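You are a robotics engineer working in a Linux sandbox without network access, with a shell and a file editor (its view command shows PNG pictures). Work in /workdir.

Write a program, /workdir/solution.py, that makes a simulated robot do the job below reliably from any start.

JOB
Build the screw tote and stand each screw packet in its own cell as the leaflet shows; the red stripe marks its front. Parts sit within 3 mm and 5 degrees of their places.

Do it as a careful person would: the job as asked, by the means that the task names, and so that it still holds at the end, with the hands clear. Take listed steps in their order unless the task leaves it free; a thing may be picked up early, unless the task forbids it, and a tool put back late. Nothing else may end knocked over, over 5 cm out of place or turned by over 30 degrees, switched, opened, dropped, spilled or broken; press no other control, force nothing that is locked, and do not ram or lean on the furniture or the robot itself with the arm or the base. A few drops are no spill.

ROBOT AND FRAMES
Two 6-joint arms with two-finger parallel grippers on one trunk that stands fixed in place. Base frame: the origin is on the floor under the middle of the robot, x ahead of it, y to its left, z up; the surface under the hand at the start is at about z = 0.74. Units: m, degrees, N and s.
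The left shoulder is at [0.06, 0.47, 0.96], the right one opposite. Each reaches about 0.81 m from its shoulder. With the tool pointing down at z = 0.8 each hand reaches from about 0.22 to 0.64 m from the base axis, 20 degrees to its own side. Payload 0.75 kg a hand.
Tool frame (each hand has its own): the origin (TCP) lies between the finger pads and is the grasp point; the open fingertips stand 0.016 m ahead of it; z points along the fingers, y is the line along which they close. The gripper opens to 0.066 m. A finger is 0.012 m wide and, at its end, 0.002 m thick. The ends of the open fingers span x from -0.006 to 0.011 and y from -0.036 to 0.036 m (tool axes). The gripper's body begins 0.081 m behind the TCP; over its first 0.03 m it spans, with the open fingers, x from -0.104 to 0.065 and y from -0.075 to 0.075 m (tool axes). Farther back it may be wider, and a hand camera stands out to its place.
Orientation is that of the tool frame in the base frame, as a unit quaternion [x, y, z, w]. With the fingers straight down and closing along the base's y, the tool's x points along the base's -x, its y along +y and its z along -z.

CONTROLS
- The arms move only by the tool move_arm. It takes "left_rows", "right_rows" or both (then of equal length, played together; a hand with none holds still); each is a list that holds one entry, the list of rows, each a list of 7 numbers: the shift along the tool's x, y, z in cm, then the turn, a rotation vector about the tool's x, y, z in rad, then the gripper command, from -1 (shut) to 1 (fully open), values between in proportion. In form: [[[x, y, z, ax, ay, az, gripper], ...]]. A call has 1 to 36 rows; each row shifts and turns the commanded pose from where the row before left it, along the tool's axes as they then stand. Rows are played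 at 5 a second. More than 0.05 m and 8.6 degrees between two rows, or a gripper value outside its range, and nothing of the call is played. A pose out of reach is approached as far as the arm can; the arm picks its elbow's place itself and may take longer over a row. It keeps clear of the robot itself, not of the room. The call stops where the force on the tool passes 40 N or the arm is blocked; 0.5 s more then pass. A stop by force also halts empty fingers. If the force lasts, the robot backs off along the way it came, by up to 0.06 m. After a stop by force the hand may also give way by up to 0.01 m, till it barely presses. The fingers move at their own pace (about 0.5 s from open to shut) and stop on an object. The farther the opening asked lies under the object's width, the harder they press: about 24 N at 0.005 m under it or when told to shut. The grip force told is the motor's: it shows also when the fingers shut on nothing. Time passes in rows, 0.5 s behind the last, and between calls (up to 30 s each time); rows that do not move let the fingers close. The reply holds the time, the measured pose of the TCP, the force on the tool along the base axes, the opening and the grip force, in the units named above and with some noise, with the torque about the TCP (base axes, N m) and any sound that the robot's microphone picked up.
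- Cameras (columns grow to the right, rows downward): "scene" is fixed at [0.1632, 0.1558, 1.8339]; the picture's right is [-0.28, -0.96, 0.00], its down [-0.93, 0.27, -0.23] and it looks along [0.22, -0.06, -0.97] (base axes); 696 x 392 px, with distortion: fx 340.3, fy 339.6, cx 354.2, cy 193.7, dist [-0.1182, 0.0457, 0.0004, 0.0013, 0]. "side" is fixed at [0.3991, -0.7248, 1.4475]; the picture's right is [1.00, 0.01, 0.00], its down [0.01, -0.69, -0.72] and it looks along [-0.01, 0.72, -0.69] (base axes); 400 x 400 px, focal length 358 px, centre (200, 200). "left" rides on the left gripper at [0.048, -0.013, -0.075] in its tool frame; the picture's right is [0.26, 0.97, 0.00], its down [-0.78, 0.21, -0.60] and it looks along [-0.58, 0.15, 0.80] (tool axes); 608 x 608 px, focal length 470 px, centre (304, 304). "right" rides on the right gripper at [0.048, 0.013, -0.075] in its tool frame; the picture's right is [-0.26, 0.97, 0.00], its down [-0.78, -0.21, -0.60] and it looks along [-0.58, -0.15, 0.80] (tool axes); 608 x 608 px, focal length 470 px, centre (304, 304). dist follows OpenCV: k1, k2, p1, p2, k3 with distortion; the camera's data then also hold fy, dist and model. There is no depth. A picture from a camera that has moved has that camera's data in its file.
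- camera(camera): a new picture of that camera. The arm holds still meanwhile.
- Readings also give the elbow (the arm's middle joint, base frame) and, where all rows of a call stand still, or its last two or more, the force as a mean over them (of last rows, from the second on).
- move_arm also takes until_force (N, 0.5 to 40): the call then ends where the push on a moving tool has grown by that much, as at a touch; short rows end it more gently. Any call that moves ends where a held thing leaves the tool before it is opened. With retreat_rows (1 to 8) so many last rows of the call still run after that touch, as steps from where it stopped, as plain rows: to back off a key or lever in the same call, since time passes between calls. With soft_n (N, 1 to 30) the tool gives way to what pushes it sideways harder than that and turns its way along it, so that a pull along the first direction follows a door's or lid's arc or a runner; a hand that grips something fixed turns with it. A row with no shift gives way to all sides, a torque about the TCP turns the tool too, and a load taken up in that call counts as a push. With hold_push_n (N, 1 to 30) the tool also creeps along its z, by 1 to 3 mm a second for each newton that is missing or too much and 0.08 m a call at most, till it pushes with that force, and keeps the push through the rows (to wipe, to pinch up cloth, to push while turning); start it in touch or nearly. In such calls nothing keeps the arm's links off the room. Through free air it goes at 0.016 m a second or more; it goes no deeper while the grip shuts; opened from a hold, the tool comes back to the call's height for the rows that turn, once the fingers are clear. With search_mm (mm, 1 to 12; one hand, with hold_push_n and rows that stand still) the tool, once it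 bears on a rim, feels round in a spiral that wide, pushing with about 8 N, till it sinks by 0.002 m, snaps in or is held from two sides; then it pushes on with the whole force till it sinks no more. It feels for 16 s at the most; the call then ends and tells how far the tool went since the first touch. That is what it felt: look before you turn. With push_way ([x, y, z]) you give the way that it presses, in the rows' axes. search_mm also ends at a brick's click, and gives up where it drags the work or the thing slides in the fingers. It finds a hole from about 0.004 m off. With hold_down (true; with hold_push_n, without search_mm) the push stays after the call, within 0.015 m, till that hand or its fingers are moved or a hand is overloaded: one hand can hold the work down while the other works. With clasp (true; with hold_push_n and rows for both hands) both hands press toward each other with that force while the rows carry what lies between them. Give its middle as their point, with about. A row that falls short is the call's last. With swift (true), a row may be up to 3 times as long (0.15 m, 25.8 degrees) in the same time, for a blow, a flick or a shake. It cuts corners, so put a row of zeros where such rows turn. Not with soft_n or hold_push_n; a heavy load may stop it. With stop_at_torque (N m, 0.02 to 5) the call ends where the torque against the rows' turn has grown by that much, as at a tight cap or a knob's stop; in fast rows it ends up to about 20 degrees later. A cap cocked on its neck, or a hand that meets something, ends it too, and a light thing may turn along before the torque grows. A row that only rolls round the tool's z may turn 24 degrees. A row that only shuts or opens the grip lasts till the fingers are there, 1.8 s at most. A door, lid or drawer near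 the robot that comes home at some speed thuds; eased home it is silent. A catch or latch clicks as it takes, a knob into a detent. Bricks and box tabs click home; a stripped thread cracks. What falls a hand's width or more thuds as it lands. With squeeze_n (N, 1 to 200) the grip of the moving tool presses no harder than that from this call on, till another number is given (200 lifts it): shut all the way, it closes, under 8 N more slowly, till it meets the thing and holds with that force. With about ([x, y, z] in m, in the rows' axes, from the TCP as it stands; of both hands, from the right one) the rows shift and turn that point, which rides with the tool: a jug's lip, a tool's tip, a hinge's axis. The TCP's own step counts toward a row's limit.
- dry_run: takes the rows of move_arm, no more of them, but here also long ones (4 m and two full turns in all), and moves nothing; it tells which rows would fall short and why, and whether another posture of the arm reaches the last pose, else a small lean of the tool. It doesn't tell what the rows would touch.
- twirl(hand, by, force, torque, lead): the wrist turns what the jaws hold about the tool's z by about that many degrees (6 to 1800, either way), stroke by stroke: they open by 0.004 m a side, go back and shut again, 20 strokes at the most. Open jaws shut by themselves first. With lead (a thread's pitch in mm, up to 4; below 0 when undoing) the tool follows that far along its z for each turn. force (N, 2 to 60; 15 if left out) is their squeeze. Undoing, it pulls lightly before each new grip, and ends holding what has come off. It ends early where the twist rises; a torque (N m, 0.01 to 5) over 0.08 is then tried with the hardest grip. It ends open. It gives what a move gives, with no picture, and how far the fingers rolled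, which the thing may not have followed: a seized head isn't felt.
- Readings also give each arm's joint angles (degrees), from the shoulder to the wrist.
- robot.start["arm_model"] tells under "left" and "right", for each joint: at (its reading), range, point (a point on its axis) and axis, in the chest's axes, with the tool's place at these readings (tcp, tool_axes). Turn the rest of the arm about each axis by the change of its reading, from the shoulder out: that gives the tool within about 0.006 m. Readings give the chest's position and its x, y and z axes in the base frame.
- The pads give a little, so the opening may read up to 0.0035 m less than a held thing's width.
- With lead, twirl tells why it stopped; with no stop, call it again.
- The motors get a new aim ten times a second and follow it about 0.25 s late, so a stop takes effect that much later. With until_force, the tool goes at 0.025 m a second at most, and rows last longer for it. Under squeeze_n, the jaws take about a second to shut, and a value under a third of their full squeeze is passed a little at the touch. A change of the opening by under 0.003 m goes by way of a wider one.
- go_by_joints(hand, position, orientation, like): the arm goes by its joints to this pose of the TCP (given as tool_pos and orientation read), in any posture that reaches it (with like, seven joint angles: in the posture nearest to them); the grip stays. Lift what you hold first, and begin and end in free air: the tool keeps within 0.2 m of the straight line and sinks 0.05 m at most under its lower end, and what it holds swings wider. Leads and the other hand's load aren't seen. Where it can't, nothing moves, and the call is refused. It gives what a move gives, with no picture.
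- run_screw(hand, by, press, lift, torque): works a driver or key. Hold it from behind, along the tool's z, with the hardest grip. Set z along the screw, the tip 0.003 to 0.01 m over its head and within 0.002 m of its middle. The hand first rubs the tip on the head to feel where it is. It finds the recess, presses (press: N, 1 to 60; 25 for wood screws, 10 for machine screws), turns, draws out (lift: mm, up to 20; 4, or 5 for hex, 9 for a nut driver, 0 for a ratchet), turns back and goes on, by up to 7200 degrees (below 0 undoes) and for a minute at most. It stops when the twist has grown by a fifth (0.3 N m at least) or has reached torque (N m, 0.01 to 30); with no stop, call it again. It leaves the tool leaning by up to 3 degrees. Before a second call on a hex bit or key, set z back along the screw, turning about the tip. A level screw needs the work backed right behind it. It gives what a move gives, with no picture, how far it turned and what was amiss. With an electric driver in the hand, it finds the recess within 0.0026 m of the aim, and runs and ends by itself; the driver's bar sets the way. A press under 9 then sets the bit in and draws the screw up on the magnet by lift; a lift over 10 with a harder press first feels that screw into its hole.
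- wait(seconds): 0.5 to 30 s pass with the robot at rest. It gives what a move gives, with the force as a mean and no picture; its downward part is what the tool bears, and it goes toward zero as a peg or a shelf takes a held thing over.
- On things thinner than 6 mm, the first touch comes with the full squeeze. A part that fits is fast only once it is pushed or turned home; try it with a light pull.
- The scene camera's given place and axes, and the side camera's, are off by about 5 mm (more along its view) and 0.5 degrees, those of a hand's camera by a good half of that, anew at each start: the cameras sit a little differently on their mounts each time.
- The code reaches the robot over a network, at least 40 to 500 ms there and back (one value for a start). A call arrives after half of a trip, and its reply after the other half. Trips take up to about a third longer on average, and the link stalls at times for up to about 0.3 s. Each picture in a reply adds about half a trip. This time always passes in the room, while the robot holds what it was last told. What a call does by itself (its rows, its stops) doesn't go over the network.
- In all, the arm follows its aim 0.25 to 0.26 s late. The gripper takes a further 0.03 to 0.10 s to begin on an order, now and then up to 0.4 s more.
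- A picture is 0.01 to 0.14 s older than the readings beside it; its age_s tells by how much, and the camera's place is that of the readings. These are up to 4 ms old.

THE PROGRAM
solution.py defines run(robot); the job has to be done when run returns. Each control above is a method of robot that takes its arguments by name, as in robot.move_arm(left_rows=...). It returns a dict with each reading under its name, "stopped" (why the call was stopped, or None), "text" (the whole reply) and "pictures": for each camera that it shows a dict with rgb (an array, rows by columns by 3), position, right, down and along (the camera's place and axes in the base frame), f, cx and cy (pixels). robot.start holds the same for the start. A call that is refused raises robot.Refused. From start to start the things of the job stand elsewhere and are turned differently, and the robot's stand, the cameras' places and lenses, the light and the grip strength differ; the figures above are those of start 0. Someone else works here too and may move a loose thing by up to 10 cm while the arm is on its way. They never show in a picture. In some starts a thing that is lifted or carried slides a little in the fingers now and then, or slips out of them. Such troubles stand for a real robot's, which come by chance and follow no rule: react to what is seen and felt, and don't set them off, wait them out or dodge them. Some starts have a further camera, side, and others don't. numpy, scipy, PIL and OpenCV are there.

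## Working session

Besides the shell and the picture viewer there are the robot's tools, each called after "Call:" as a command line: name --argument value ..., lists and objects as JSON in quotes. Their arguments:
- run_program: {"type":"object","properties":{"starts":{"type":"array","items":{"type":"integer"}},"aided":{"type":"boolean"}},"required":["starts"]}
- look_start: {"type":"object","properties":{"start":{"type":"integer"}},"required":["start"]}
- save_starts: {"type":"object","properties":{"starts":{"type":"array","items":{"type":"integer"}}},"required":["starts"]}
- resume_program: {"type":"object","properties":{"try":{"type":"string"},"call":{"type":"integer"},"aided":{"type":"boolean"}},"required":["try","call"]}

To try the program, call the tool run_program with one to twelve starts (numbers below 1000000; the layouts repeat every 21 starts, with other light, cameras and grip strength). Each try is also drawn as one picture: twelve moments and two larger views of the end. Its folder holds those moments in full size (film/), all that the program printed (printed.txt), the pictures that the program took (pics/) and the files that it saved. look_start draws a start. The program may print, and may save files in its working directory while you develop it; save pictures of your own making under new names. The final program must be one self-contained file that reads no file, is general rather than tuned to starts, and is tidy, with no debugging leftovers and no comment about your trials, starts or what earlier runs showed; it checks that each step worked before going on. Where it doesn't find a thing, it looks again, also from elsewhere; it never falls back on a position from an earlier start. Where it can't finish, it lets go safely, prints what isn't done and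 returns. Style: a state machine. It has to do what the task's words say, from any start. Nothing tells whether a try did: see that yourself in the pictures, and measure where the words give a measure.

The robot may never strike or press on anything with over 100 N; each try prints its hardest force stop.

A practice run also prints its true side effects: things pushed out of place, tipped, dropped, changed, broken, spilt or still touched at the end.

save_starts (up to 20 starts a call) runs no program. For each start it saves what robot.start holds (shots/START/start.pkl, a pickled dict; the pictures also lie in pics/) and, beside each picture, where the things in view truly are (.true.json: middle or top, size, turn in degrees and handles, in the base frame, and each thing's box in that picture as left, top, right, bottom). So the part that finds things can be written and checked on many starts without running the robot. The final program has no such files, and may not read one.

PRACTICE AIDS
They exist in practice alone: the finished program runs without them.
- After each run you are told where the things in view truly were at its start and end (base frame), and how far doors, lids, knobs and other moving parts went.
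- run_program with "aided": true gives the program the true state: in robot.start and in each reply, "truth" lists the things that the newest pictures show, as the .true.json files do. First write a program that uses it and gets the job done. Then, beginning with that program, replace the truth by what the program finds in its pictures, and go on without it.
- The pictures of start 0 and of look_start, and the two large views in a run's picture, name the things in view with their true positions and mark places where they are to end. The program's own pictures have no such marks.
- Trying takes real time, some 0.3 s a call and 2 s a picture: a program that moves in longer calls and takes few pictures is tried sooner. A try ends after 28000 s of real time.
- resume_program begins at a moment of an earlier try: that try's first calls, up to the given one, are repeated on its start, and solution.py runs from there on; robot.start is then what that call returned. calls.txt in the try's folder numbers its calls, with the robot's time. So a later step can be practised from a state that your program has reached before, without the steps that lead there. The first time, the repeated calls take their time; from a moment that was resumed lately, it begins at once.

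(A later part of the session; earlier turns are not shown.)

```bash
cd /workdir && cat src/g_plan.py
```

```text
# ---------------------------------------------------------------------------------------------
# Planning: grasps, places to set things down, paths and views
# ---------------------------------------------------------------------------------------------

PINCH = FINGERTIP - 3 * MM * Z
STAND_OFF, NIP = .05, 4.3 * MM
DOWN = about(1, math.pi)
TOOL_ATTITUDES = np.array([about(2, way) @ about(1, -lean) @ about(2, roll - way) @ DOWN
                           for lean in np.arange(0, 76, 15) * DEG for roll in np.arange(0, 360, 22.5) * DEG
                           for way in np.arange(0, 360 if lean else 1, 30) * DEG])
Grasps = collections.namedtuple('Grasps', 'poses widths costs')
# One hand's part in moving a thing. It ends at the target, or else the other hand takes over with the onward one.
Carry = collections.namedtuple('Carry', 'arm grasp width target final cant onward', defaults=(IDENTITY, None))
# Jaws that meet a thing a little askew reach farther.
CANTS = [(shift(PINCH) @ about(0, angle * DEG) @ shift(-PINCH), abs(angle) / 4) for angle in (0, -5, 5, -10, 10, -15, 15, -22, 22)]
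ROUGH_HAND = np.array([*[(x, side * y, z, radius) for side in (-1, 1) for x, y, z, radius in
                         ((3, 3, 8, 8), (0, 13, -30, 20), (0, 62, -82, 24))],
                       (45, 0, -90, 35), (-80, 0, -117, 34), (0, 0, -115, 48), (0, 0, -190, 50)]) * MM
ARMS_APART = .034


@functools.cache
def grasps(shape):
    """All tool poses, in the shape's axes, that pinch it."""
    poses, widths, costs = [], [], []
    own = Solids([(shape, IDENTITY)])
    for (point, closing, width, cost, face), side in itertools.product(shape.pinches, (-1, 1)):
        square = shift(point)
        ahead = X if closing[2] else -Z
        square[:3, :3] = np.array([np.cross(side * closing, ahead), side * closing, ahead]).T
        tools = square @ about(1, np.arange(0, 360, 15) * DEG) @ shift(-PINCH)
        balls = hand_balls(round(width + 2 * MM, 4))
        middles = carry(tools, balls[:, :3])
        if face is None:
            usable = ((own.distance(middles) - balls[:, 3]).min(1) > 0) | (shape is FLOOR)
        else:
            usable = tools[:, :3, 2] @ face < -.7
            tools = shift(np.outer((balls[:, 3] - (middles - point) @ face).max(1) - NIP, face)) @ tools
        for tool in tools[usable]:
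            poses.append(tool)
            widths.append(width)
            costs.append(cost)
    return Grasps(np.array(poses), np.array(widths), np.array(costs))


@functools.cache
def clashes(shape):
    """For each two grasps, what speaks against both hands having them at once."""
    hold = grasps(shape)
    spans = np.sign(ROUGH_HAND[:, 1:2]) * (ROUGH_HAND[:, 2:3] > -.06) * Y * hold.widths[:, None, None] / 2
    middles = np.einsum('nij,nkj->kni', hold.poses[:, :3, :3], ROUGH_HAND[:, :3] + spans) + hold.poses[:, :3, 3]
    gaps = np.inf
    for (a, radius_a), (b, radius_b) in itertools.product(zip(middles, ROUGH_HAND[:, 3]), repeat=2):
        gaps = np.minimum(gaps, cdist(a, b) - radius_a - radius_b)
    return np.where(gaps > ARMS_APART + .006, 10 * shortfall(gaps, .07), np.inf)


def shortfall(have, want):
    return np.maximum(1 - have / want, 0) ** 2


def opening(shape, width):
    """How wide the fingers come up to a thing."""
    return min(width + (4.5 if shape is FLOOR else 11) * MM, OPEN)


def release(shape, width):
    """How wide the fingers leave a thing that sits in the tote."""
    return width + (3.6 if shape.kind == 'packet' else 7) * MM


class Planner:
    def __init__(self, room):
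        self.room = room
        self.whim = 0.0     # chance that is added to all costs, so that a retry goes another way

    @staticmethod
    def gap(arm, joints, width, solids):
        """How near the arm comes to the solids or the table, for each set of joint angles."""
        middles, radii = arm.balls(joints, width)
        gaps = np.minimum(solids.distance(middles, .11), middles[..., 2] - TABLE_Z)
        if (middles[..., 2] - radii)[middles[..., 0] - radii < .21].min(initial=1) < .88:
            gaps = np.minimum(gaps, Solids([BASE_PLATE]).distance(arm.balls(joints, width, True)[0], .125) - .012)
        return (gaps - radii).min(-1)

    @staticmethod
    def apart(arm, joints, postures=None):
        """How near the arm comes to the other one, where it is or in these postures."""
        other, gaps = arm.other, []
        postures = np.array([other.joints, *other.claims]) if postures is None else postures
        for told in (False, True):
            mine, my_radii = arm.balls(joints, max(arm.grip, arm.width), told)
            theirs, their_radii = other.balls(postures, other.width, told)
            theirs, their_radii = np.concatenate(theirs), np.tile(their_radii, len(theirs))
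            squares = dot(mine, mine)[..., None] + dot(theirs, theirs) - 2 * mine @ theirs.T
            gaps.append((np.sqrt(np.abs(squares)) - my_radii[:, None] - their_radii).min((-1, -2)))
        return np.min(gaps, 0)

    def clearance(self, arm, path, solids):
        gaps = np.minimum(self.gap(arm, path, max(arm.grip, arm.width), solids), self.apart(arm, path) - .025)
        if arm.held:
            shape = arm.held.shape
            points = carry(arm.tool_at(path) @ arm.held.local, np.vstack([shape.corners, shape.edges[::3, 0]]))
            gaps = np.minimum(gaps, np.minimum(solids.distance(points), points[..., 2] - TABLE_Z).min(-1))
        return gaps

    @staticmethod
    def paced(arm, corners):
        """Joint angles, one set a row, that lead through the corners and ease in and out."""
        fine = np.concatenate([np.linspace(a, b, 12) for a, b in itertools.pairwise(corners)])
        poses = arm.tool_at(fine)
        steps = offset(poses[:-1], poses[1:])
        rows = np.r_[0, np.cumsum(np.maximum(norm(steps[:, :3], axis=1) / .04, norm(steps[:, 3:], axis=1) / .13) + 1e-9)]
        count = int(rows[-1]) + 3
        pace = np.minimum(np.minimum(np.arange(count), np.arange(count)[::-1]) + 1, 3)
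        return np.array([np.interp(np.cumsum(pace) / pace.sum() * rows[-1], rows, column) for column in fine.T]).T

    def route(self, arm, goal):
        """A free path to these joint angles, or None."""
        solids = self.room.solids([arm.held])
        ends = np.array([arm.joints, goal])
        tools, end_gaps = arm.tool_at(ends), self.clearance(arm, ends, solids)
        margin = .018 + min(2 * arm.tool.doubt()[:3].max(), .02)

        def via(pose):
            return np.clip(arm.solve(pose), LOWEST, HIGHEST)

        def detours():
            for a, b in sorted(itertools.product((0, .03, .06, .1, .15, .2), repeat=2), key=sum):
                yield [via(raised(tool, lift)) for tool, lift in zip(tools, (a, b)) if lift]
            for back, lift in itertools.product((.08, .15, .25), (.02, .08)):
                yield [via(shift(back * unit((arm.shoulder - tool[:3, 3]) * [1, 1, 0]) + lift * Z) @ tool) for tool in tools]
            for _ in range(80):
                first, last = (via(shift(RANDOM.uniform((-.07, -.07, .02), (.05, .07, .2))) @ tool) for tool in tools)
                yield [first, np.clip((first + last) / 2 + RANDOM.normal(0, .3, 6), LOWEST, HIGHEST), last]

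        for detour in detours():
            path = self.paced(arm, [ends[0], *detour, goal])
            dense = np.concatenate([path, (path[1:] + path[:-1]) / 2])
            away = norm(arm.tool_at(dense)[:, None, :3, 3] - tools[:, :3, 3], axis=2)
            if (self.clearance(arm, dense, solids) > np.minimum((end_gaps + .15 * away).min(1) - 3 * MM, margin)).all():
                return path
        return None

    def viewpoint(self, arm, points, distance, dislike, solids):
        """Joint angles from which the arm's camera sees the points, and their cost; dislike rates the direction of sight."""
        target = points.mean(0)
        ray = unit(rotate(arm.camera.local, np.array([0, -.2, 1])))
        poses, costs = [], []
        for stretch in (1, 1.2, 1.45, 1.8, 2.3):
            pose = shift(target) @ TOOL_ATTITUDES @ shift(-arm.camera.local[:3, 3] - ray * distance * stretch)
            poses.append(pose)
            costs.append(2 * (stretch - 1) + .5 * (1 + pose[:, 2, 2]) + dislike(rotate(pose, ray), pose))
        poses, costs = np.concatenate(poses), np.concatenate(costs)
        joints = arm.solve(poses)
        costs += self.whim * RANDOM.random(len(costs))
        costs = np.where(arm.leeway(joints) > 2 * DEG, costs + .15 * np.abs(joints - arm.joints).max(1), np.inf)
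        obstacles, margin = self.room.solids(), .02 + min(3 * arm.tool.doubt()[:3].max(), .04)
        middles, radii = arm.other.balls(arm.other.joints, arm.other.width)
        best, least = None, np.inf
        for batch in np.array_split(np.argsort(costs), 80):
            batch = batch[costs[batch] < least]
            if not len(batch):
                break
            free = (self.apart(arm, joints[batch]) > .05) & (self.gap(arm, joints[batch], OPEN, obstacles) > margin)
            for i in batch[free]:
                eye = (poses[i] @ arm.camera.local)[:3, 3]
                rays = points - eye
                nearest = eye + np.clip((middles - eye) @ rays.T / dot(rays, rays), 0, 1)[..., None] * rays
                hidden = (norm(nearest - middles[:, None], axis=2) < radii[:, None]).any(0)
                cost = costs[i] + 4 * np.mean(hidden | (solids or obstacles).hide(eye, points))
                if cost < least:
                    best, least = joints[i], cost
        return best, least

    def ease(self, shape, poses, cant=IDENTITY):
        """For each pose, the cost of each arm's grasps as far as the joints go: [pose, arm and grasp]."""
        hold = grasps(shape)._replace(poses=grasps(shape).poses @ cant)
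        lean = np.arccos(np.clip(-poses[:, 2, :3] @ hold.poses[:, :3, 2].T, -1, 1))
        out = np.full((len(poses), 2, len(hold.poses)), np.inf)
        for side, arm in enumerate(self.room.arms):
            wrists = carry(poses, hold.poses[:, :3, 3] - HAND * hold.poses[:, :3, 2])
            which = np.nonzero((lean < 77 * DEG) & (norm(wrists - arm.shoulder, axis=2) < .615))
            joints = arm.solve(poses[which[0]] @ hold.poses[which[1]])
            leeway = arm.leeway(joints)
            cost = hold.costs[which[1]] + shortfall(leeway, 12 * DEG)
            cost += (lean[which] / (38 * DEG)) ** 2 + (lean[which] / (54 * DEG)) ** 6
            out[which[0], side, which[1]] = np.where(leeway > DEG, cost, np.inf)
        return (out + self.whim * RANDOM.random(out.shape[1:])).reshape(len(poses), -1)

    def crowding(self, shape, pose, costs, solids, spread_to, rise=.025, cant=IDENTITY):
        """Adds to one pose's grasp costs what stands in the hand's way."""
        hold, costs, brush = grasps(shape), costs.reshape(2, -1).copy(), -.002 * (spread_to is release)
        for (side, arm), width in itertools.product(enumerate(self.room.arms), np.unique(hold.widths)):
            for step, lift, fingers, least in ((0, 0, spread_to(shape, width), brush), (0, rise, width, .001),
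                                               (.02, 0, spread_to(shape, width), .001), (STAND_OFF, 0, width + .015, .004)):
                which = np.flatnonzero(np.isfinite(costs[side]) & (hold.widths == width))
                if len(which):
                    joints = arm.solve(raised(pose, lift) @ hold.poses[which] @ cant @ shift(-step * Z))
                    gap = np.where(arm.leeway(joints) > -DEG, self.gap(arm, joints, fingers, solids), -1)
                    costs[side, which] += np.where(gap > least, shortfall(gap, .008) + 1500 * np.maximum(-gap, 0), np.inf)
                    costs[side, which] += 2 * bool(lift) * shortfall((joints - LOWEST)[:, 2], 22 * DEG)
        return costs.ravel()

    def remoteness(self, spots):
        """How far the spots lie beyond the reach of a hand that points down."""
        return np.maximum(np.min([norm(spots - arm.shoulder, axis=1) for arm in self.room.arms], 0) - .58, 0)

    def takes(self, thing, solids):
        """The cost of each grasp of a thing where it stands, the cant that goes with it, and its cost without one."""
        costs = []
        for cant, toll in CANTS[:7 if thing.shape in BOARDS else None]:
            ease, = self.ease(thing.shape, thing.pose[None], cant)
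            costs.append(self.crowding(thing.shape, thing.pose, ease, solids, opening, cant=cant) + toll)
            if costs[0].min() < .5:
                break
        return np.min(costs, 0), [CANTS[i][0] for i in np.argmin(costs, 0)], costs[0]

    def places(self, thing, attitudes, reserved, prefer, count):
        """Free poses on the table, on so many spots, and what speaks against each."""
        cell, shape = .01, thing.shape
        xs, ys = (np.arange(*span, cell) for span in WORK_AREA.T)
        cells = grid(xs, ys, [TABLE_Z + .015])
        free = np.minimum(self.room.solids([thing]).distance(cells), self.room.inside_table(cells) + .01)
        free = np.minimum(free, Solids(reserved).distance(cells) - .02).reshape(len(xs), len(ys)).astype(np.float32)
        spots = cells[free.ravel() > .035][::3]
        if not len(spots):
            raise Trouble('there is no free spot on the table')
        turns = (about(2, np.arange(0, 360, 30) * DEG)[:, None] @ np.array(attitudes)).reshape(-1, 4, 4)
        outline = rotate(turns, shape.edges[some(len(shape.edges), 40), 0] - shape.middle)
        outline = np.concatenate([outline, rotate(turns, shape.corners - shape.middle)], 1)
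        gaps = sample(free, (((spots[:, None, None] + outline)[..., :2] - WORK_AREA[0]) / cell)[..., ::-1]).min(2)
        costs = np.where(gaps > .025, prefer(spots)[:, None] + 2 * np.maximum(1 - gaps / .055, 0), np.inf)
        chosen = []
        for i in np.argsort(costs.min(1)):
            if len(chosen) < count and norm(spots[chosen] - spots[i], axis=1).min(initial=1) > .055:
                chosen.append(i)
        spot, way = np.nonzero(np.isfinite(costs[chosen]))
        return shape.resting(turns[way], spots[chosen][spot]), costs[chosen][spot, way]

    def carry(self, thing, goals, goal_costs=0, rise=None, reserved=(), direct=False):
        """The first move of the cheapest way to bring a thing to one of the goals, which are seats
        in the tote if they are entered from a rise. Unless direct, it may lead to a place for a new grasp."""
        shape, solids = thing.shape, self.room.solids([thing])
        poses = np.concatenate([[thing.pose], goals])
        costs, tolls = self.ease(shape, poses), np.r_[np.inf, np.broadcast_to(goal_costs, len(goals))]
        costs[0], cants, square = self.takes(thing, solids)
        checked, staged, strict = {0}, False, rise is not None and shape not in BOARDS
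        while True:
            ends = slice(1, 1 + len(goals))
            steps = (1 if rise is None else 1.5) * costs[ends] + tolls[ends, None]
            layers = [(steps.min(0), steps.argmin(0) + 1, None)]
            for _ in range(2 * staged):
                onward = costs + layers[-1][0]
                steps = costs + (tolls + onward.min(1))[:, None]
                steps[:ends.stop] = np.inf
                layers.append((steps.min(0), steps.argmin(0), onward.argmin(1)))
            totals = np.array([costs[0] + layer[0] for layer in layers])
            if strict:     # only a thin thing rights itself between canted jaws
                totals[0] = square + layers[0][0]
            depth, first = np.unravel_index(totals.argmin(), totals.shape)
            if totals.min() > 5 and not (staged or direct):
                attitudes = [level(goals[0]), level(thing.pose)]
                upright = attitudes[0][2, :3] @ attitudes[1][2, :3]
                attitudes = attitudes[:1 + (upright < .9)] + shape.attitudes[1:2] * int(upright < -.9 and shape.kind == 'packet')
                more, toll = self.places(thing, attitudes, reserved, lambda spots: (
                    2 * norm(spots - goals[:, :3, 3].mean(0), axis=1) + 2 * self.remoteness(spots)), 36)
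                poses, tolls, staged = np.concatenate([poses, more]), np.r_[tolls, toll + 3.5], True
                costs = np.concatenate([costs, self.ease(shape, more)])
                continue
            if not np.isfinite(totals.min()):
                raise Trouble(f'no way is found to move the {thing.name}')
            stops, grasp = [0], first
            for _, where, next_grasp in layers[depth::-1]:
                stops.append(where[grasp])
                grasp = None if next_grasp is None else next_grasp[stops[-1]]
            if checked.issuperset(stops):
                hold = grasps(shape)
                side, index = divmod(first, len(hold.poses))
                cant = cants[first] if depth or not strict else IDENTITY
                move = Carry(self.room.arms[side], hold.poses[index], hold.widths[index], poses[stops[1]], depth == 0, cant)
                if shape in BOARDS or np.allclose(cant, IDENTITY):
                    return move
                ease = np.where(np.arange(len(square)) == first, self.ease(shape, move.target[None], cant)[0], np.inf)
                if self.crowding(shape, move.target, ease, solids, opening, cant=cant)[first] < costs[stops[1], first] + 1:
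                    return move._replace(grasp=move.grasp @ cant, cant=IDENTITY)
                costs[stops[1], first] = np.inf
            for i in set(stops) - checked:
                seat = rise is not None and ends.start <= i < ends.stop
                costs[i] = self.crowding(shape, poses[i], costs[i], solids, *((release, rise) if seat else (opening,)))
                checked.add(i)

    def relay(self, thing, goals, rise):
        """The first move of the cheapest way to seat a thing by passing it from hand to hand, once or twice."""
        shape, solids, hold = thing.shape, self.room.solids([thing]), grasps(thing.shape)
        take = self.crowding(shape, thing.pose, self.ease(shape, thing.pose[None])[0], solids, opening).reshape(2, -1)
        ends = np.array([self.crowding(shape, goal, ease, solids, release, rise).reshape(2, -1)
                         for goal, ease in zip(goals, self.ease(shape, goals))])
        layers = [1.5 * ends.min(0)]
        for _ in range(2):
            onward = [(clashes(shape) + costs).min(1) for costs in layers[-1][::-1]]
            layers.append(onward + hold.costs + 3 + self.whim * RANDOM.random(take.shape))
        totals = take - hold.costs + layers[1:]
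        if not np.isfinite(totals.min()):
            raise Trouble(f'no way is found to pass the {thing.name} on')

        def move(depth, side, index):
            own = self.room.arms[side], hold.poses[index], hold.widths[index]
            if depth == 0:
                return Carry(*own, goals[ends[:, side, index].argmin()], True)
            taken = (clashes(shape)[index] + layers[depth - 1][1 - side]).argmin()
            return Carry(*own, thing.pose, False, onward=move(depth - 1, 1 - side, taken))

        passes, *first = np.unravel_index(totals.argmin(), totals.shape)
        return move(passes + 1, *first)

    def meeting(self, move):
        """Joint angles at which the other arm best offers what it holds to the hand that makes this move."""
        taker, giver = move.arm, move.arm.other
        solids, steps = self.room.solids([giver.held]), shift([0 * Z, -STAND_OFF * Z])[:, None]
        tools = (shift(grid((.3, .4, .5), (-.1, 0, .1), (.86, .93, 1.0)))[:, None] @ TOOL_ATTITUDES).reshape(-1, 4, 4)
        across = tools @ giver.held.local @ move.grasp
        offers, takes = giver.solve(tools @ steps), taker.solve(across @ steps)
        leeway = np.minimum(giver.leeway(offers), taker.leeway(takes)).min(0)
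        costs = 4 * shortfall(leeway, 30 * DEG) + 10 * tools[:, 2, 3] + (1 + tools[:, 2, 2]) ** 2 + (1 + across[:, 2, 2]) ** 2
        costs = np.where(leeway > 4 * DEG, costs + self.whim * RANDOM.random(len(costs)), np.inf)
        best, least = None, np.inf
        for i in np.argsort(costs)[:400]:
            if costs[i] >= least:
                break
            near, ready = self.apart(taker, takes[:, i], offers[:, i])
            cost = costs[i] + 10 * shortfall(near, .055)
            if near > ARMS_APART and ready > .05 and cost < least and min(
                    self.clearance(giver, offers[:, i], solids).min(), self.gap(taker, takes[:, i], OPEN, solids).min()) > .02:
                best, least = offers[0, i], cost
        if best is None:
            raise Trouble(f'the hands find no place to pass the {giver.held.name} on')
        return best

    def aside(self, move):
        """A move that sets the held thing down on a free spot, as it now lies in the fingers."""
        arm, thing = move.arm, move.arm.held
        attitudes = [level(move.target), level(thing.pose)]
        poses, costs = self.places(thing, attitudes, (), lambda spots: 3 * np.abs(norm(spots - arm.shoulder, axis=1) - .5), 30)
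        tools = poses @ inverse(thing.local)
        joints = arm.solve(tools)
        able = (arm.leeway(joints) > 4 * DEG) & (self.gap(arm, joints, OPEN, self.room.solids([thing])) > 0)
        if not able.any():
            raise Trouble(f'there is no place to set the {thing.name} down')
        costs += 3 * tools[:, 2, 2] + self.whim * RANDOM.random(len(costs))
        return move._replace(target=poses[np.where(able, costs, np.inf).argmin()], final=False, onward=None)


def level(pose):
    """The turn that keeps the same face of a thing up, laid square to the room."""
    up = np.round(pose[2, :3] / np.abs(pose[2, :3]).max() * .5001)
    out = IDENTITY.copy()
    out[:3, :3] = [np.roll(up, 1), np.cross(up, np.roll(up, 1)), up]
    return out
```

```bash
cd /workdir && cat src/e_arm.py src/a_base.py
```

```text
# ---------------------------------------------------------------------------------------------
# The arms
# ---------------------------------------------------------------------------------------------

UPPER_ARM, FOREARM, HAND = np.array([.05955, 0, .3]), .3, .1997
JOINT_AXES = (2, 1, 1, 0, 1, 0)
LINKS = (IDENTITY, shift(UPPER_ARM) @ about(1, -math.pi / 2), shift(FOREARM * X), IDENTITY, IDENTITY,
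         shift(HAND * X) @ about(1, math.pi / 2))
LOWEST, HIGHEST = np.array([[-165, -60, 30, -166, 12, -166], [165, 69, 160, 166, 119, 166]]) * DEG
OPEN = .066
FINGERTIP = np.array([2.9, 0, 16]) * MM
CAMERA_MOUNTS = {'left': motion(np.array([.04828, -.01274, -.07438, -.5445, -.4188, 1.2634])),
                 'right': motion(np.array([.04837, .01282, -.07484, -.4492, -.5831, 1.7600]))}
# A finger's sections in mm: z, its inner and outer face, and its two rims.
FINGER = np.array([[16, 0, 1.5, -2.1, 7.9], [-30, 5, 22, -20, 17], [-41, 6.2, 25, -24, 22], [-50, 7, 26, -28, 30],
                   [-61, 7.5, 26, -30, 30], [-72, 7.5, 26, -21, 20]])
# Balls that hold the rest of the hand: x, y, z and radius in mm.
HAND_BALLS = np.array([*[(x, y, -85, 14) for x in (-9, 9) for y in range(-68, 69, 17)],
                       (52, -12, -86, 23), (52, 12, -86, 23), (30, 0, -105, 25), (-88, -11, -117, 22),
                       (-88, 11, -117, 22), (-52, 0, -122, 28), (0, 0, -125, 42), (0, 0, -160, 44), (0, 0, -200, 48)]) * MM


def chain(joints):
    """The frames of the six joints and of the tool, from the shoulder."""
    frames = [np.broadcast_to(IDENTITY, joints.shape[:-1] + (4, 4))]
    for i, (axis, link) in enumerate(zip(JOINT_AXES, LINKS)):
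        frames.append(frames[-1] @ about(axis, joints[..., i]) @ link)
    return frames


def unchain(pose):
    """The joint angles for a tool pose; the arm is stretched toward one that is out of reach."""
    wrist = pose[..., :3, 3] - HAND * pose[..., :3, 2]
    span, upper = np.clip(norm(wrist, axis=-1), .05, .603), norm(UPPER_ARM)
    waist, rise = np.arctan2(wrist[..., 1], wrist[..., 0]), np.arcsin(unit(wrist)[..., 2])
    shoulder = math.atan2(UPPER_ARM[2], UPPER_ARM[0]) - rise
    shoulder -= np.arccos((upper ** 2 + span ** 2 - FOREARM ** 2) / (2 * upper * span))
    pitch = np.arccos((FOREARM ** 2 + span ** 2 - upper ** 2) / (2 * FOREARM * span)) - rise
    rest = about(1, -pitch) @ about(2, -waist) @ pose @ about(1, -math.pi / 2)
    return np.stack([waist, shoulder, pitch + math.pi / 2 - shoulder, np.arctan2(rest[..., 1, 0], -rest[..., 2, 0]),
                     np.arccos(np.clip(rest[..., 0, 0], -1, 1)), np.arctan2(rest[..., 0, 1], rest[..., 0, 2])], -1)


def twists(frames):
    """The motion that each joint gives to everything beyond it."""
    axes = np.array([frame[:3, axis] for frame, axis in zip(frames, JOINT_AXES)])
    return np.c_[np.cross([frame[:3, 3] for frame in frames[:6]], axes), axes].T


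def burden(joints):
    """The torque of the arm's own weight at each joint."""
    frames = chain(joints)
    torque, moves = np.zeros(6), twists(frames)
    for link, point, mass in ((2, (-.075, 0, .04), .8), (3, (-.115, 0, 0), .73), (6, (-.02, 0, -.1), .7)):
        lift = moves[2] + np.cross(moves[3:].T, carry(frames[link], np.array(point)))[:, 2]
        torque[:link] -= 9.81 * mass * lift[:link]
    return torque


def finger_section(z, side, width):
    inner, outer, left, right = (np.interp(-z, -FINGER[:, 0], column) for column in FINGER.T[1:])
    return (grid((left, right), (inner, outer), [z]) * MM + width / 2 * Y) * [1, side, 1]


@functools.lru_cache(maxsize=256)
def hand_balls(width):
    balls = []
    for side, z in itertools.product((-1, 1), (15.3, 13, 10, 6, 1, -5, -12, -20, -29, -38, -47, -57, -66)):
        corners = finger_section(z, side, width)
        low, high = corners.min(0), corners.max(0)
        radius = (high[1] - low[1]) / 2
        balls += [(x, low[1] + radius, low[2], radius) for x in np.linspace(low[0] + radius, high[0] - radius, 3)]
    return np.vstack([balls, HAND_BALLS])


class Stopped(Trouble):
    """The robot ended a move early."""


class Arm:
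    """An arm whose true pose differs from its readings, and whose joints stick within a dead band."""
    DRIFT = spread(.35, .08)

    def __init__(self, robot, belief, side):
        self.robot, self.belief, self.side = robot, belief, side
        self.outward = 1 if side == 'left' else -1
        self.signs = np.array([-self.outward, 1, 1, -self.outward, 1, -self.outward])
        self.shoulder = np.array([.06, .47 * self.outward, .96])
        self.base = Frame(belief, None, shift(self.shoulder), spread((6, 6, 4), .35))
        self.zeros = belief.add(np.array([1.2, .7, .7, 3, 2.5, 3.5]) * DEG)
        self.sag = belief.add(np.array([.01, .05, .12, .3, .3, 1.5]) * DEG)
        self.drift = Frame(belief, self, IDENTITY, self.DRIFT)
        self.tool = Frame(belief, self.drift, IDENTITY, self.DRIFT)
        self.camera = Frame(belief, self.tool, CAMERA_MOUNTS[side], spread(3.3, .3))
        self.other = self.held = self.joints = self.command = None
        self.claims = []    # joint angles that the other arm has to leave room for
        self.grip = OPEN
        self.bias = np.zeros((2, 6))    # learnt: where each joint stops, going down and going up
        self.read(robot.start)

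    @property
    def error(self):
        return self.belief.mean[self.zeros] + self.belief.mean[self.sag] * self.torque

    @property
    def pose(self):
        return self.base.pose @ chain(self.joints + self.error)[-1]

    def jacobian(self):
        out, moves = self.base.jacobian(), adjoint(self.base.pose) @ twists(chain(self.joints + self.error))
        out[:, self.zeros], out[:, self.sag] = moves, moves * self.torque
        return out

    def tool_at(self, joints):
        return self.base.pose @ chain(joints + self.error)[-1] @ self.drift.local @ self.tool.local

    def solve(self, poses):
        """The readings that put the tool at these poses."""
        return unchain(inverse(self.base.pose) @ poses @ inverse(self.drift.local @ self.tool.local)) - self.error

    @staticmethod
    def leeway(joints):
        """How far the joints are inside their ranges; below zero the pose is out of reach."""
        return np.minimum(joints - LOWEST, HIGHEST - joints).min(-1)

    def balls(self, joints, width, told=False):
        """The middles and radii of balls that hold the hand and the arm, truly or as the readings tell."""
        frames, base = (chain(joints), shift(self.shoulder)) if told else (chain(joints + self.error), self.base.pose)
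        steps, hand = np.linspace(0, 1, 7)[:-1, None], hand_balls(round(width, 4))
        tool = base @ frames[6] @ self.drift.local @ self.tool.local
        middles = [carry(tool, hand[:, :3]), carry(base @ frames[3], (steps - 1) * FOREARM * X),
                   carry(base @ frames[2], (1 - steps) * [-UPPER_ARM[2], 0, UPPER_ARM[0]])[..., 3:, :]]
        return np.concatenate(middles, -2), np.r_[hand[:, 3], [.045] * 9]

    def note(self, joints, sigmas):
        moved = 0 if self.joints is None else norm(joints - self.joints)
        self.joints, self.torque = joints, burden(joints)
        self.belief.fade(self.drift.slot, math.exp(-moved / 1.5), self.DRIFT)
        self.belief.fade(self.tool.slot, 0, sigmas)

    def read(self, reply):
        """Merges the joint readings with the tool's, whose noise is independent of theirs."""
        self.angles = list(reply[f'{self.side}_joint angles'])
        joints = np.delete(self.angles, 2) * DEG * self.signs
        told = shift(reply[f'{self.side}_tool_pos'])
        told[:3, :3] = Rotation.from_quat(reply[f'{self.side}_orientation']).as_matrix()
        frames, sigmas = chain(joints), spread(.3, .115)
        tool = shift(self.shoulder) @ frames[-1]
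        slopes = np.vstack([adjoint(inverse(frames[-1])) @ twists(frames) / sigmas[:, None], np.eye(6) / (.06 * DEG)])
        self.note(joints + np.linalg.lstsq(slopes, np.r_[offset(tool, told) / sigmas, np.zeros(6)], None)[0],
                  spread(.27, .06))
        self.width = reply[f'{self.side}_width']

    def photograph(self):
        """A picture; its camera data tell the joints more finely than the readings do."""
        picture = self.robot.camera(camera=self.side)['pictures'][self.side]
        joints = unchain(shift(-self.shoulder) @ camera_pose(picture) @ inverse(CAMERA_MOUNTS[self.side]))
        if np.abs(joints - self.joints).max() < 10 * DEG:
            self.note(joints, spread(.05, .015))
        return picture

    def band(self, joints):
        """How far each joint ends from its command, after going down and after going up."""
        load = burden(joints)[1]
        middle = np.array([0, -.1 + .235 * load, .25, 0, .1, 0]) * DEG
        half = np.array([.15, .42 + .118 * load, .45, .25, .25, .15]) * DEG
        return middle + np.array([half, -half]) + self.bias

    def neutral(self, joints):
        return joints - self.band(joints).mean(0)

    def sync(self):
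        """Gives the arm a known command that leaves it where it is; rows only add to the last one."""
        joints = self.neutral(self.joints)
        pose = shift(self.shoulder) @ chain(joints)[-1]
        self.command = self.joints
        with contextlib.suppress(self.robot.Refused):
            self.read(self.robot.go_by_joints(hand=self.side, position=pose[:3, 3].tolist(), like=self.angles,
                                              orientation=Rotation.from_matrix(pose[:3, :3]).as_quat().tolist()))
            self.command = joints

    def send(self, commands):
        """Plays joint commands as rows of the tool."""
        if self.command is None:
            self.sync()
        points, self.lesson = [self.command], None
        for goal in commands:
            step = offset(chain(points[-1])[-1], chain(goal)[-1])
            points.extend(np.linspace(points[-1], goal, 2 + int(max(norm(step[:3]) / .046, norm(step[3:]) / .142)))[1:])
        poses = chain(np.array(points))[-1]
        rows = np.c_[offset(poses[:-1], poses[1:]) * [100, 100, 100, 1, 1, 1],
                     np.full(len(poses) - 1, np.clip(2 * self.grip / OPEN - 1, -1, 1))].tolist()
        for first in range(0, len(rows), 36):
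            self.command = None
            reply = self.robot.move_arm(**{f'{self.side}_rows': [rows[first:first + 36]]})
            self.read(reply)
            self.other.read(reply)
            if reply['stopped'] or 'out of reach' in reply['text']:
                raise Stopped(f'the {self.side} arm stopped: {reply["stopped"] or "out of reach"}')
        self.command = points[-1]

    def commands(self, path):
        """The commands that lead the joints along a path, across their dead bands."""
        out, at, way = [], self.joints, np.zeros(6)
        for joints in path:
            moving = np.abs(joints - at) > .012 * DEG
            way, at = np.where(moving, np.sign(joints - at), way), np.where(moving, joints, at)
            down, up = self.band(joints)
            out.append(joints - (down * (1 - way) + up * (1 + way)) / 2)
        return out, way

    def follow(self, path, free=True):
        """Moves along a path and ends in the middle of the dead band, where the arm does not creep."""
        commands, way = self.commands(path)
        self.send(commands + [commands[-1], self.neutral(path[-1])])
        self.bias += .4 * free * np.clip(self.joints - path[-1], -.6 * DEG, .6 * DEG) * [way < 0, way > 0]
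        self.bias = np.clip(self.bias, -.7 * DEG, .7 * DEG)

    def line(self, pose, step, start):
        """The joints along a straight line to a tool pose."""
        whole = offset(start, pose)
        count = 1 + int((norm(whole[:3]) + .1 * norm(whole[3:])) / step)
        path = self.solve(start @ motion(np.linspace(0, 1, count + 1)[1:, None] * whole))
        if self.leeway(path).min() < -7 * DEG or np.abs(np.diff(path, axis=0)).max(initial=0) > 45 * DEG:
            raise Trouble(f'the {self.side} arm cannot follow a line there')
        return path

    def glide(self, *poses, step=.012, free=True):
        starts = [self.tool.pose, *poses]
        self.follow(np.concatenate([self.line(end, step, start) for start, end in zip(starts, poses)]), free)

    def settle(self, pose, within=.8 * MM):
        for patience in (1, 1, 1.3, 2, 3):
            if norm(offset(self.tool.pose, pose)[:3] * [1, 1, .7]) > within * patience:
                self.glide(pose)

    def set_grip(self, width):
        if width != self.grip:
            self.grip = width
            self.send([self.neutral(self.joints)] * 2)


def camera_pose(picture):
    pose = shift(picture['position'])
    pose[:3, :3] = Rotation.from_matrix(np.array([picture[k] for k in ('right', 'down', 'along')]).T).as_matrix()
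    return pose
"""Builds the screw tote and stands each screw packet in the cell that the leaflet gives it.

One Kalman filter holds the poses of all things together with the errors of both arms and all
cameras, and is fed by fitting the known edges of the parts to the pictures. Grasps, views and
paths are planned against that model. A state machine (class Job) runs the work.
"""
import collections
import contextlib
import functools
import itertools
import math

import cv2
import numpy as np
from scipy.spatial.distance import cdist
from scipy.spatial.transform import Rotation

MM, DEG = 1e-3, math.pi / 180
TABLE_Z = 0.74
X, Y, Z = np.eye(3)
IDENTITY = np.eye(4)
RANDOM = np.random.default_rng(0)
norm = np.linalg.norm


class Trouble(Exception):
    """A step did not work."""


class Missing(Trouble):
    """A thing is not where it was believed to be."""


class Ungraspable(Trouble):
    """No way is found to take a thing where it is wanted."""


# ---------------------------------------------------------------------------------------------
# Poses: 4 x 4 matrices, or arrays of them
# ---------------------------------------------------------------------------------------------

def unit(v):
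    return v / (norm(v, axis=-1, keepdims=True) + 1e-12)


def dot(a, b):
    return np.einsum('...i,...i->...', a, b)


def shift(v):
    v = np.asarray(v, float)
    pose = np.broadcast_to(IDENTITY, v.shape[:-1] + (4, 4)).copy()
    pose[..., :3, 3] = v
    return pose


def turn(rotation_vector):
    v = np.array(rotation_vector, float)
    pose = shift(0 * v)
    pose[..., :3, :3] = Rotation.from_rotvec(v.reshape(-1, 3)).as_matrix().reshape(v.shape + (3,))
    return pose


def about(axis, angle):
    """The turn about the x (0), y (1) or z (2) axis."""
    pose = np.broadcast_to(IDENTITY, np.shape(angle) + (4, 4)).copy()
    i, j = (axis + 1) % 3, (axis + 2) % 3
    pose[..., i, i] = pose[..., j, j] = np.cos(angle)
    pose[..., j, i] = np.sin(angle)
    pose[..., i, j] = -pose[..., j, i]
    return pose


def motion(six):
    """The pose made of a shift and a rotation vector."""
    pose = turn(six[..., 3:])
    pose[..., :3, 3] = six[..., :3]
    return pose


def inverse(pose):
    return np.linalg.inv(pose)


def offset(start, end):
    """The shift and rotation vector, in the axes of start, that lead to end."""
    step = inverse(start) @ end
    return np.concatenate([step[..., :3, 3], Rotation.from_matrix(step[..., :3, :3]).as_rotvec()], -1)


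def rotate(pose, vectors):
    return vectors @ np.swapaxes(pose[..., :3, :3], -1, -2)


def carry(pose, points):
    return rotate(pose, points) + (pose[..., None, :3, 3] if np.ndim(points) > 1 else pose[..., :3, 3])


def adjoint(pose):
    """Maps a small motion in the axes of pose to the same motion in the outer axes."""
    out = np.zeros((6, 6))
    x, y, z = pose[:3, 3]
    out[:3, :3] = out[3:, 3:] = pose[:3, :3]
    out[:3, 3:] = np.array([[0, -z, y], [z, 0, -x], [-y, x, 0]]) @ pose[:3, :3]
    return out


def raised(pose, height):
    return shift(np.multiply.outer(height, Z)) @ pose


def heading(pose):
    return math.atan2(pose[1, 0], pose[0, 0])


def spread(millimetres, degrees):
    """Six standard deviations of a pose."""
    return np.r_[np.broadcast_to(millimetres, 3) * MM, np.broadcast_to(degrees, 3) * DEG]


def grid(*axes):
    return np.array(list(itertools.product(*axes)), float)
```

```bash
cd /workdir && cat src/f_room.py
```

```text
# ---------------------------------------------------------------------------------------------
# The room: finding the things and keeping track of them
# ---------------------------------------------------------------------------------------------

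WORK_AREA = np.array([[.17, -.75], [.86, .8]])
BASE_PLATE = (Shape('plate', 'wood').box(200, 620, -100, 0), shift([-.03, 0, .835]))
PEDESTAL = Shape('pedestal', 'wood').box(75, 75, -130, -20)
TABLE, LEAFLET_WIDTH = (.73, 1.3), .42
LEAFLET = functools.reduce(lambda shape, rise: shape.box(220, 100, rise, rise + 50, y=97 + .25 * rise, painted=False),
                           range(0, 300, 50), Shape('leaflet', 'wood'))
NUDGED = [(spread((2, 2, .1), (.1, .1, 1)),), (spread((10, 10, .1), (.1, .1, 6)),)]
GOOD_FIT = .6      # the share of a thing's edge points that must lie on edges in the picture


class Fall:
    """The search for a fallen thing in several pictures at once."""
    CELL, CELLS = .003, 100     # of the map of heights, to each side

    def __init__(self, views, thing, solids):
        self.shape, self.heading = thing.shape, heading(thing.pose)
        self.centre = thing.middle * [1, 1, 0] + TABLE_Z * Z
        self.views = [(view, view.veil(solids)) for view in views]
        self.pixel = np.mean([norm(view.frame.pose[:3, 3] - self.centre) / view.focal[0] for view in views])
        steps, zenith = np.arange(-self.CELLS, self.CELLS + 1) * self.CELL, 50
        free = solids.free_share(self.centre + zenith * Z, self.centre + grid(steps, steps, [0]))
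        self.relief = (TABLE_Z + zenith * (1 - free)).reshape(len(steps), -1).astype(np.float32)
        self.flips = shift(self.shape.middle) @ np.array([IDENTITY, *ANY_WAY_UP]) @ shift(-self.shape.middle)

    def height(self, poses):
        """How far the thing would hover over what lies under it."""
        points = carry(poses, np.vstack([self.shape.edges[some(len(self.shape.edges), 120), 0], self.shape.paint[::3]]))
        cells = (points - self.centre)[..., 1::-1] / self.CELL + self.CELLS
        return (points[..., 2] - sample(self.relief, cells, cv2.INTER_NEAREST)).min(1)

    def guesses(self, attitude, count=4000):
        def scatter(*sizes):
            return RANDOM.normal(size=(count, 3)) * RANDOM.choice(sizes, (count, 1)) * [1, 1, 0]

        poses = shift(self.centre + scatter(.035, .07)) @ turn(scatter(0, .15, .5)) @ about(2, self.heading + scatter(.4, 3)[:, 0])
        poses = poses @ attitude @ shift(-self.shape.middle) @ RANDOM.choice(self.flips, count)
        poses = raised(poses, -self.height(poses))
        fill = np.mean([view.fill(self.shape, poses, veil) for view, veil in self.views], 0)
        return poses[np.argsort(.3 * RANDOM.random(count) - fill)[:count // 6]]

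    def rate(self, poses, blur):
        match = np.mean([view.match(self.shape, poses, veil, blur) for view, veil in self.views], 0)
        if self.shape is POST:      # it does not stand on its peg
            match *= poses[:, 2, 2] > -.8
        return match / (1 + (np.maximum(self.height(poses), 0) / (.008 + blur * self.pixel)) ** 2)

    def shake(self, poses, blur):
        flips = RANDOM.choice(self.flips, len(poses), p=(.85, .05, .05, .05))
        return self.shape.shaken(poses @ flips, blur * self.pixel * RANDOM.choice((.2, .5, 1.3), (len(poses), 6)))

    def search(self):
        blurs = np.geomspace(max(2.5, .1 * self.shape.size / self.pixel), 1.2, 12)
        options = [anneal(np.concatenate([self.guesses(attitude) for _ in range(6)]), self.rate, self.shake, blurs, 1250)
                   for attitude in self.shape.attitudes]
        return max(options, key=lambda option: option[1])


class Room:
    def __init__(self, robot):
        self.robot, self.belief = robot, Belief()
        self.arms = left, right = [Arm(robot, self.belief, side) for side in ('left', 'right')]
        left.other, right.other = right, left
        self.overhead = Frame(self.belief, None, camera_pose(robot.start['pictures']['scene']), spread((5, 5, 10), .5))
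        self.floor, self.rack, self.holder = (Thing(self.belief, shape) for shape in (FLOOR, RACK, HOLDER))
        self.boards = [Thing(self.belief, shape) for shape, _ in RACK_SLOTS]
        self.small = [Thing(self.belief, shape) for shape in (*PACKETS.values(), RAIL, RAIL, POST, POST, POST, POST)]
        self.things = [self.floor, self.rack, self.holder, *self.boards, *self.small]
        self.stands = [Frame(self.belief, self.floor, IDENTITY, spread(1, 1)) for _ in range(3)]    # of earlier pictures
        self.table = np.array([[.35, -.4], [.75, .5]])      # two corners of what is known to be table
        self.leaflet = None     # its shape and pose
        self.phantoms = []      # shapes and poses that a look from close by has disproved
        for board, (_, slot) in zip(self.boards, RACK_SLOTS):
            board.reset(self.rack, slot, spread((.5, .15, .1), .12))

    @property
    def present(self):
        return [thing for thing in self.things if thing.found]

    def family(self, root):
        return [root] + [thing for thing in self.things if thing.parent is root]

    def solids(self, without=()):
        fixed = [BASE_PLATE] + [(PEDESTAL, shift(arm.shoulder)) for arm in self.arms]
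        return Solids(fixed + [self.leaflet] * bool(self.leaflet) +
                      [(thing.shape, thing.pose) for thing in self.present if thing not in without])

    def inside_table(self, points):
        """How far the points lie inside the table's outline."""
        return np.minimum(points[..., :2] - self.table[0], self.table[1] - points[..., :2]).min(-1)

    def view(self, picture, frame):
        view = View(picture, frame)
        for arm in self.arms:
            own = frame is arm.camera
            margin = int(7 + 4 * arm.camera.doubt(arm.tool)[:3].max() / MM) if own else 1 + 3 * bool(frame.parent)
            for side, levels in itertools.product((-1, 1), itertools.pairwise(FINGER[:, 0])):
                corners = np.vstack([finger_section(z, side, arm.width) for z in levels])
                view.cover(carry(arm.tool.pose, corners), margin)
            if not own:
                middles, radii = arm.balls(arm.joints, arm.width)
                view.cover_balls(middles[radii > .012], radii[radii > .012])
        points = grid(np.arange(.2, .85, .015), np.arange(-.6, .7, .015), [TABLE_Z])
        points = points[(self.inside_table(points) > .01) & view.shows(view.pixels(points))]
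        points = points[some(len(points), 500)]
        view.balance(points[~self.solids().hide(frame.pose[:3, 3], points)])
        return view

    def overview(self):
        return self.view(self.robot.camera(camera='scene')['pictures']['scene'], self.overhead)

    def look(self, *arms):
        pictures = [arm.photograph() for arm in arms]
        return [self.view(picture, arm.camera) for picture, arm in zip(pictures, arms)]

    def map_table(self, view):
        """Finds the table's rims and the leaflet's foot in the overhead picture."""
        def step(points, way, low, high):
            ahead, behind = view.pixels(points + way), view.pixels(points - way)
            bright, dark = (np.clip(view.image[view.index(pixels)][..., 2], low, high) for pixels in (ahead, behind))
            return np.mean(np.clip(bright - dark, -.08, .08) * view.shows(ahead) * view.shows(behind), axis=-1)

        xs, ys = np.arange(.19, .42, .004), np.arange(-.2, .3, .004)
        front = xs[step(xs[:, None, None] * X + grid([0], np.arange(-.4, .5, .01), [TABLE_Z]), .006 * X, .1, .45).argmax()]
        rims = ys[:, None, None] * Y + grid(front + np.arange(.03, .68, .01), [0], [TABLE_Z])
        middle = ys[sum(step(rims + side * TABLE[1] / 2 * Y, -side * .006 * Y, .1, .45) for side in (-1, 1)).argmax()]
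        self.table = np.array([[front, middle - TABLE[1] / 2], [front + TABLE[0], middle + TABLE[1] / 2]])

        def rate(poses, blur):
            foot = carry(poses, grid(np.linspace(-1, 1, 60) * LEAFLET_WIDTH / 2, [0], [0]))
            return sum(step(foot, way * poses[:, None, :3, 1], .56, .7) for way in (blur, blur, .02, .05)) / 4

        def shake(poses, blur):
            return poses @ motion(RANDOM.normal(size=(len(poses), 6)) * blur * [2, .5, 0, 0, 0, 3])

        places = grid(front + np.arange(.25, .65, .02), middle + np.arange(-.3, .3, .04), np.arange(-20, 21, 5) * DEG)
        guesses = shift(places * [1, 1, 0] + TABLE_Z * Z) @ about(2, places[:, 2] - math.pi / 2)
        pose, score = anneal(guesses, rate, shake, (.025, .015, .01, .006, .004), 750)
        if score < .03:
            raise Trouble('the leaflet is not in view')
        self.leaflet = LEAFLET, pose

    def taken(self, view, without):
        """The pixels that show known things."""
        mask = np.zeros_like(view.covered)
        known = [(thing.shape, thing.pose) for thing in self.present if thing not in without]
        for shape, pose in known + self.phantoms * (view.frame is self.overhead):
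            for corners in carry(pose, shape.corners).reshape(-1, 8, 3):
                view.cover(corners, 1, mask)
        return mask

    def looks(self, view, thing):
        """The shape of a thing with all that sits on it."""
        group = self.family(thing)
        if len(group) == 1:
            return thing.shape
        whole, inward = Shape(thing.shape.kind, 'wood'), inverse(thing.pose)
        eye = carry(inward, view.frame.pose[:3, 3]) if thing.found or thing.astray else Z
        for part in group:
            others = Solids((other.shape, inward @ other.pose) for other in group if other is not part)
            whole.add(part.shape, inward @ part.pose, functools.partial(others.hide, eye))
        return whole

    def spot(self, view, shape, taken, attitude, level=TABLE_Z, near=None, count=2500):
        """The best pose of a shape that rests on a level, anywhere or near a point, and its score."""
        free = (view.tint(shape.tint) & ((taken | view.covered) == 0)).astype(np.uint8)
        depth = cv2.distanceTransform(free, cv2.DIST_L2, 3)
        pixels = np.argwhere(depth > 1.2)
        if len(pixels) < 4:
            return IDENTITY, 0
        pixels = pixels[RANDOM.integers(len(pixels), size=20000)]
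        points = view.ground(pixels[:, ::-1], level - rotate(attitude, shape.corners - shape.middle)[:, 2].min())
        keep = self.inside_table(points) > .008 if near is None else norm((points - near)[:, :2], axis=1) < shape.size
        keep &= (points[:, :2] > WORK_AREA[0]).all(1) & (points[:, :2] < WORK_AREA[1]).all(1)
        chosen = np.flatnonzero(keep)[:2 * count]
        chosen = chosen[~Solids([self.leaflet]).hide(view.frame.pose[:3, 3], points[chosen])]
        if not len(chosen):
            return IDENTITY, 0
        chosen = np.resize(chosen, count)
        guesses = shape.resting(about(2, RANDOM.uniform(0, 2 * math.pi, count)) @ attitude, points[chosen], level)
        return view.search(shape, guesses, taken)

    def sight(self, view, thing, near=None):
        """The best pose of a thing on the table, in the holder or in the rack, and its score."""
        shape, taken = self.looks(view, thing), self.taken(view, self.family(thing))
        options = [self.spot(view, shape, taken, attitude, near=near)
                   for attitude in (shape.attitudes if thing.astray else [IDENTITY])]
        for host, places in ((self.holder, HOLDER_SLOTS), (self.rack, RACK_SLOTS)):
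            poses = [host.pose @ local for kind, local in places if kind is shape and host.found]
            poses = [pose for pose in poses if near is None or norm((pose[:3, 3] - near)[:2]) < .6 * shape.size]
            if poses:
                options.append(view.search(shape, np.array(poses), self.taken(view, [thing, host]), count=200))
        return max(options, key=lambda option: option[1])

    def adopt(self, view, thing, pose):
        """Believes that the thing is where the picture shows it."""
        pose = thing.shape.nearest(pose, thing.pose)
        thing.reset(None, pose, spread(.1, .1))
        thing.loosen(spread((40, 40, 0), (0, 0, 20)), shift(thing.middle))
        pixel = norm(pose[:3, 3] - view.frame.pose[:3, 3]) / view.focal[0]
        error = 1.2 * pixel + MM
        thing.pin(view.frame, pose, [error, error, 1, 1, 1, 2 * error / thing.shape.size], shift(thing.middle))
        thing.found, thing.checked = True, False
        thing.facing[:] = 0

    def discover(self, view, thing):
        """Looks for a thing whose place is not known."""
        pose, score = self.sight(view, thing)
        if score > .4:
            self.adopt(view, thing, pose)
            for board in self.family(thing)[1:]:
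                board.found = board.checked = True
        return thing.found

    def lose(self, thing):
        self.phantoms += [(thing.shape, thing.pose)] * (thing.parent is None and thing not in (self.floor, self.rack))
        thing.attach(None)
        thing.found, thing.checked, thing.astray = False, False, True

    def review(self):
        """Looks from overhead whether the loose things are still where they were."""
        view = self.overview()
        for thing in self.present:
            if thing.parent is None and len(self.family(thing)) == 1 and thing is not self.rack:
                shown, tinted = view.painted(thing, self.solids([thing]))
                if shown > .8 and tinted < .3:
                    thing.checked = False
                    self.discover(view, thing)

    def examine(self, view, thing):
        """Settles from close by how a thing stands that has been seen from afar."""
        if thing.may_lean:
            return False
        pose, score = self.sight(view, thing, thing.middle)
        if score > .3:
            self.adopt(view, thing, pose)
            thing.checked = self.follow(view, [thing]).quality > GOOD_FIT
        return thing.checked

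    def follow(self, view, things, slacks=()):
        """Fits things to a picture, allowing ever larger moves of the first if they do not fit well."""
        fit, cov = Fit(view, things, self.present), self.belief.cov
        for slack in slacks:
            if fit.quality < .85:
                self.belief.cov = cov.copy()
                things[0].loosen(*slack)
                wider = Fit(view, things, self.present)
                if wider.merit > max(fit.merit + .1, GOOD_FIT):
                    fit, cov = wider, self.belief.cov
                self.belief.cov = cov
        if fit.quality > GOOD_FIT:
            fit.accept()
            if view.frame.parent and not things[0].seat:
                self.vote(view, things[0])
        return fit

    def vote(self, view, thing):
        """Gathers evidence of which way a post's grooves face, or which end of a packet bears the label."""
        facings = np.array(thing.shape.facings)
        if len(facings) == 1:
            return
        solids, eye = Solids.of(self.present), view.frame.pose[:3, 3]
        marks = np.zeros(len(facings))
        for i, pose in enumerate(thing.pose @ facings):
            side = rotate(pose, Y) @ unit(eye - thing.middle)
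            if thing.shape is POST:
                marks[i] = view.groove(pose, solids)
            elif abs(side) > .25:
                points = carry(pose, grid(range(-20, 21, 4), [math.copysign(21, side)], range(11, 18, 2)) * MM)
                pixels = view.pixels(points)
                at = view.index(pixels[view.shows(pixels) & ~solids.hide(eye, points)])
                marks[i] = (1 - 2.0 * view.tint(thing.shape.tint)[at]).sum() / 25
        thing.facing += marks + np.roll(marks, -1) if thing.shape is POST else marks
        best = thing.facing.argmax()
        if best:
            thing.relabel(facings[best])
            thing.facing = np.roll(thing.facing, -best)

    def confirm(self, view, thing):
        """Whether a hand's picture shows the thing about where it is believed to be."""
        if thing.checked or thing.shape.size > .06:
            thing.loosen(spread(.3, .3))
            slacks = [(spread((size, size, .1), (.1, .1, size / thing.shape.size / 15)), shift(thing.middle)) for size in (2, 8)]
            thing.checked = self.follow(view, self.family(thing), slacks).quality > GOOD_FIT
        return thing.checked or thing.parent is None and self.examine(view, thing)

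    def agreement(self, views, thing):
        """Fits a thing to several pictures, and says how well it suits them all."""
        fits = [self.follow(view, [thing]) for view in views]
        return (sum(fit.count * fit.quality for fit in fits) + 15) / (sum(fit.count for fit in fits) + 20)

    def audit(self, views, thing):
        """Settles how a part lies on the tote: in its seat, or as one of the pictures suggests if that
        suits all of them clearly better. Says whether the part is there at all."""
        loose = thing.shape.kind == 'packet'
        if not loose and sum(len(view.visible(thing.shape, thing.pose, self.solids())) > 12 for view in views) < 2:
            return True
        play = spread((.7, .7, .1), (.3, .3, 1)) if loose else spread((.5, .5, .3), 1)
        slacks = [spread((size, size, .1), (.3, .3, size)) if loose else spread((.5, .5, 2 * size), (1, size, 1))
                  for size in (2, 4)]

        def rate(local):
            thing.reset(self.floor, local, play)
            return self.agreement(views, thing)

        seated = rate(thing.seat.local)
        options = [(seated + (.02 if loose else .15), thing.seat.local)]
        for view, slack in itertools.product(views, slacks * int(options[0][0] < .9)):
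            thing.reset(self.floor, thing.seat.local, slack)
            if self.follow(view, [thing]).quality > GOOD_FIT:
                local = thing.local
                options.append((rate(local), local))
        merit, local = max(options, key=lambda option: option[0])
        if loose or merit > max(options[0][0], GOOD_FIT):
            return rate(local) > .25
        thing.reset(self.floor, thing.seat.local, play)
        return seated > .25

    def locate(self, views, thing):
        """Settles how a thing lies that has fallen near its last place, on whatever it may lean."""
        last = thing.pose
        pose, score = Fall(views, thing, self.solids([thing])).search()
        thing.reset(None, thing.shape.nearest(pose, last), spread(1, 1.5))
        thing.facing[:] = 0
        thing.checked = score > .3 and self.agreement(views, thing) > GOOD_FIT
        if not thing.checked:
            thing.reset(None, last, spread(1, 1))
        elif np.abs(carry(thing.pose - self.settled(thing), thing.shape.corners)).max() < 3 * MM:
            self.rest(thing)
            self.agreement(views, thing)

    @staticmethod
    def settled(thing):
        """The nearest pose in which the thing rests on the table."""
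        flat = level(thing.pose)
        return thing.shape.resting(about(2, heading(thing.pose @ inverse(flat))) @ flat, thing.middle)

    def rest(self, thing):
        """Believes that a thing has come to rest on the table."""
        thing.reset(None, self.settled(thing), spread(.1, .1))
        thing.loosen(spread((2, 2, 0), (0, 0, 2)), shift(thing.middle))

    def track(self, view, without=()):
        """Updates all that shows well in a hand's picture."""
        eye = view.frame.pose[:3, 3]
        for thing in self.present:
            if thing.parent is None and thing not in without and norm(thing.middle - eye) < .3 + 2 * thing.shape.size:
                group = self.family(thing)
                shown, _ = view.painted(thing, Solids.of(t for t in self.present if t not in group))
                if thing in (self.floor, self.rack):
                    if shown > .15:
                        thing.checked |= self.follow(view, group).quality > GOOD_FIT
                elif shown > .6 and thing.checked:
                    self.follow(view, [thing])
                elif shown > .9 and view.frame.doubt()[3:].max() < .7 * DEG:
                    self.examine(view, thing)
```

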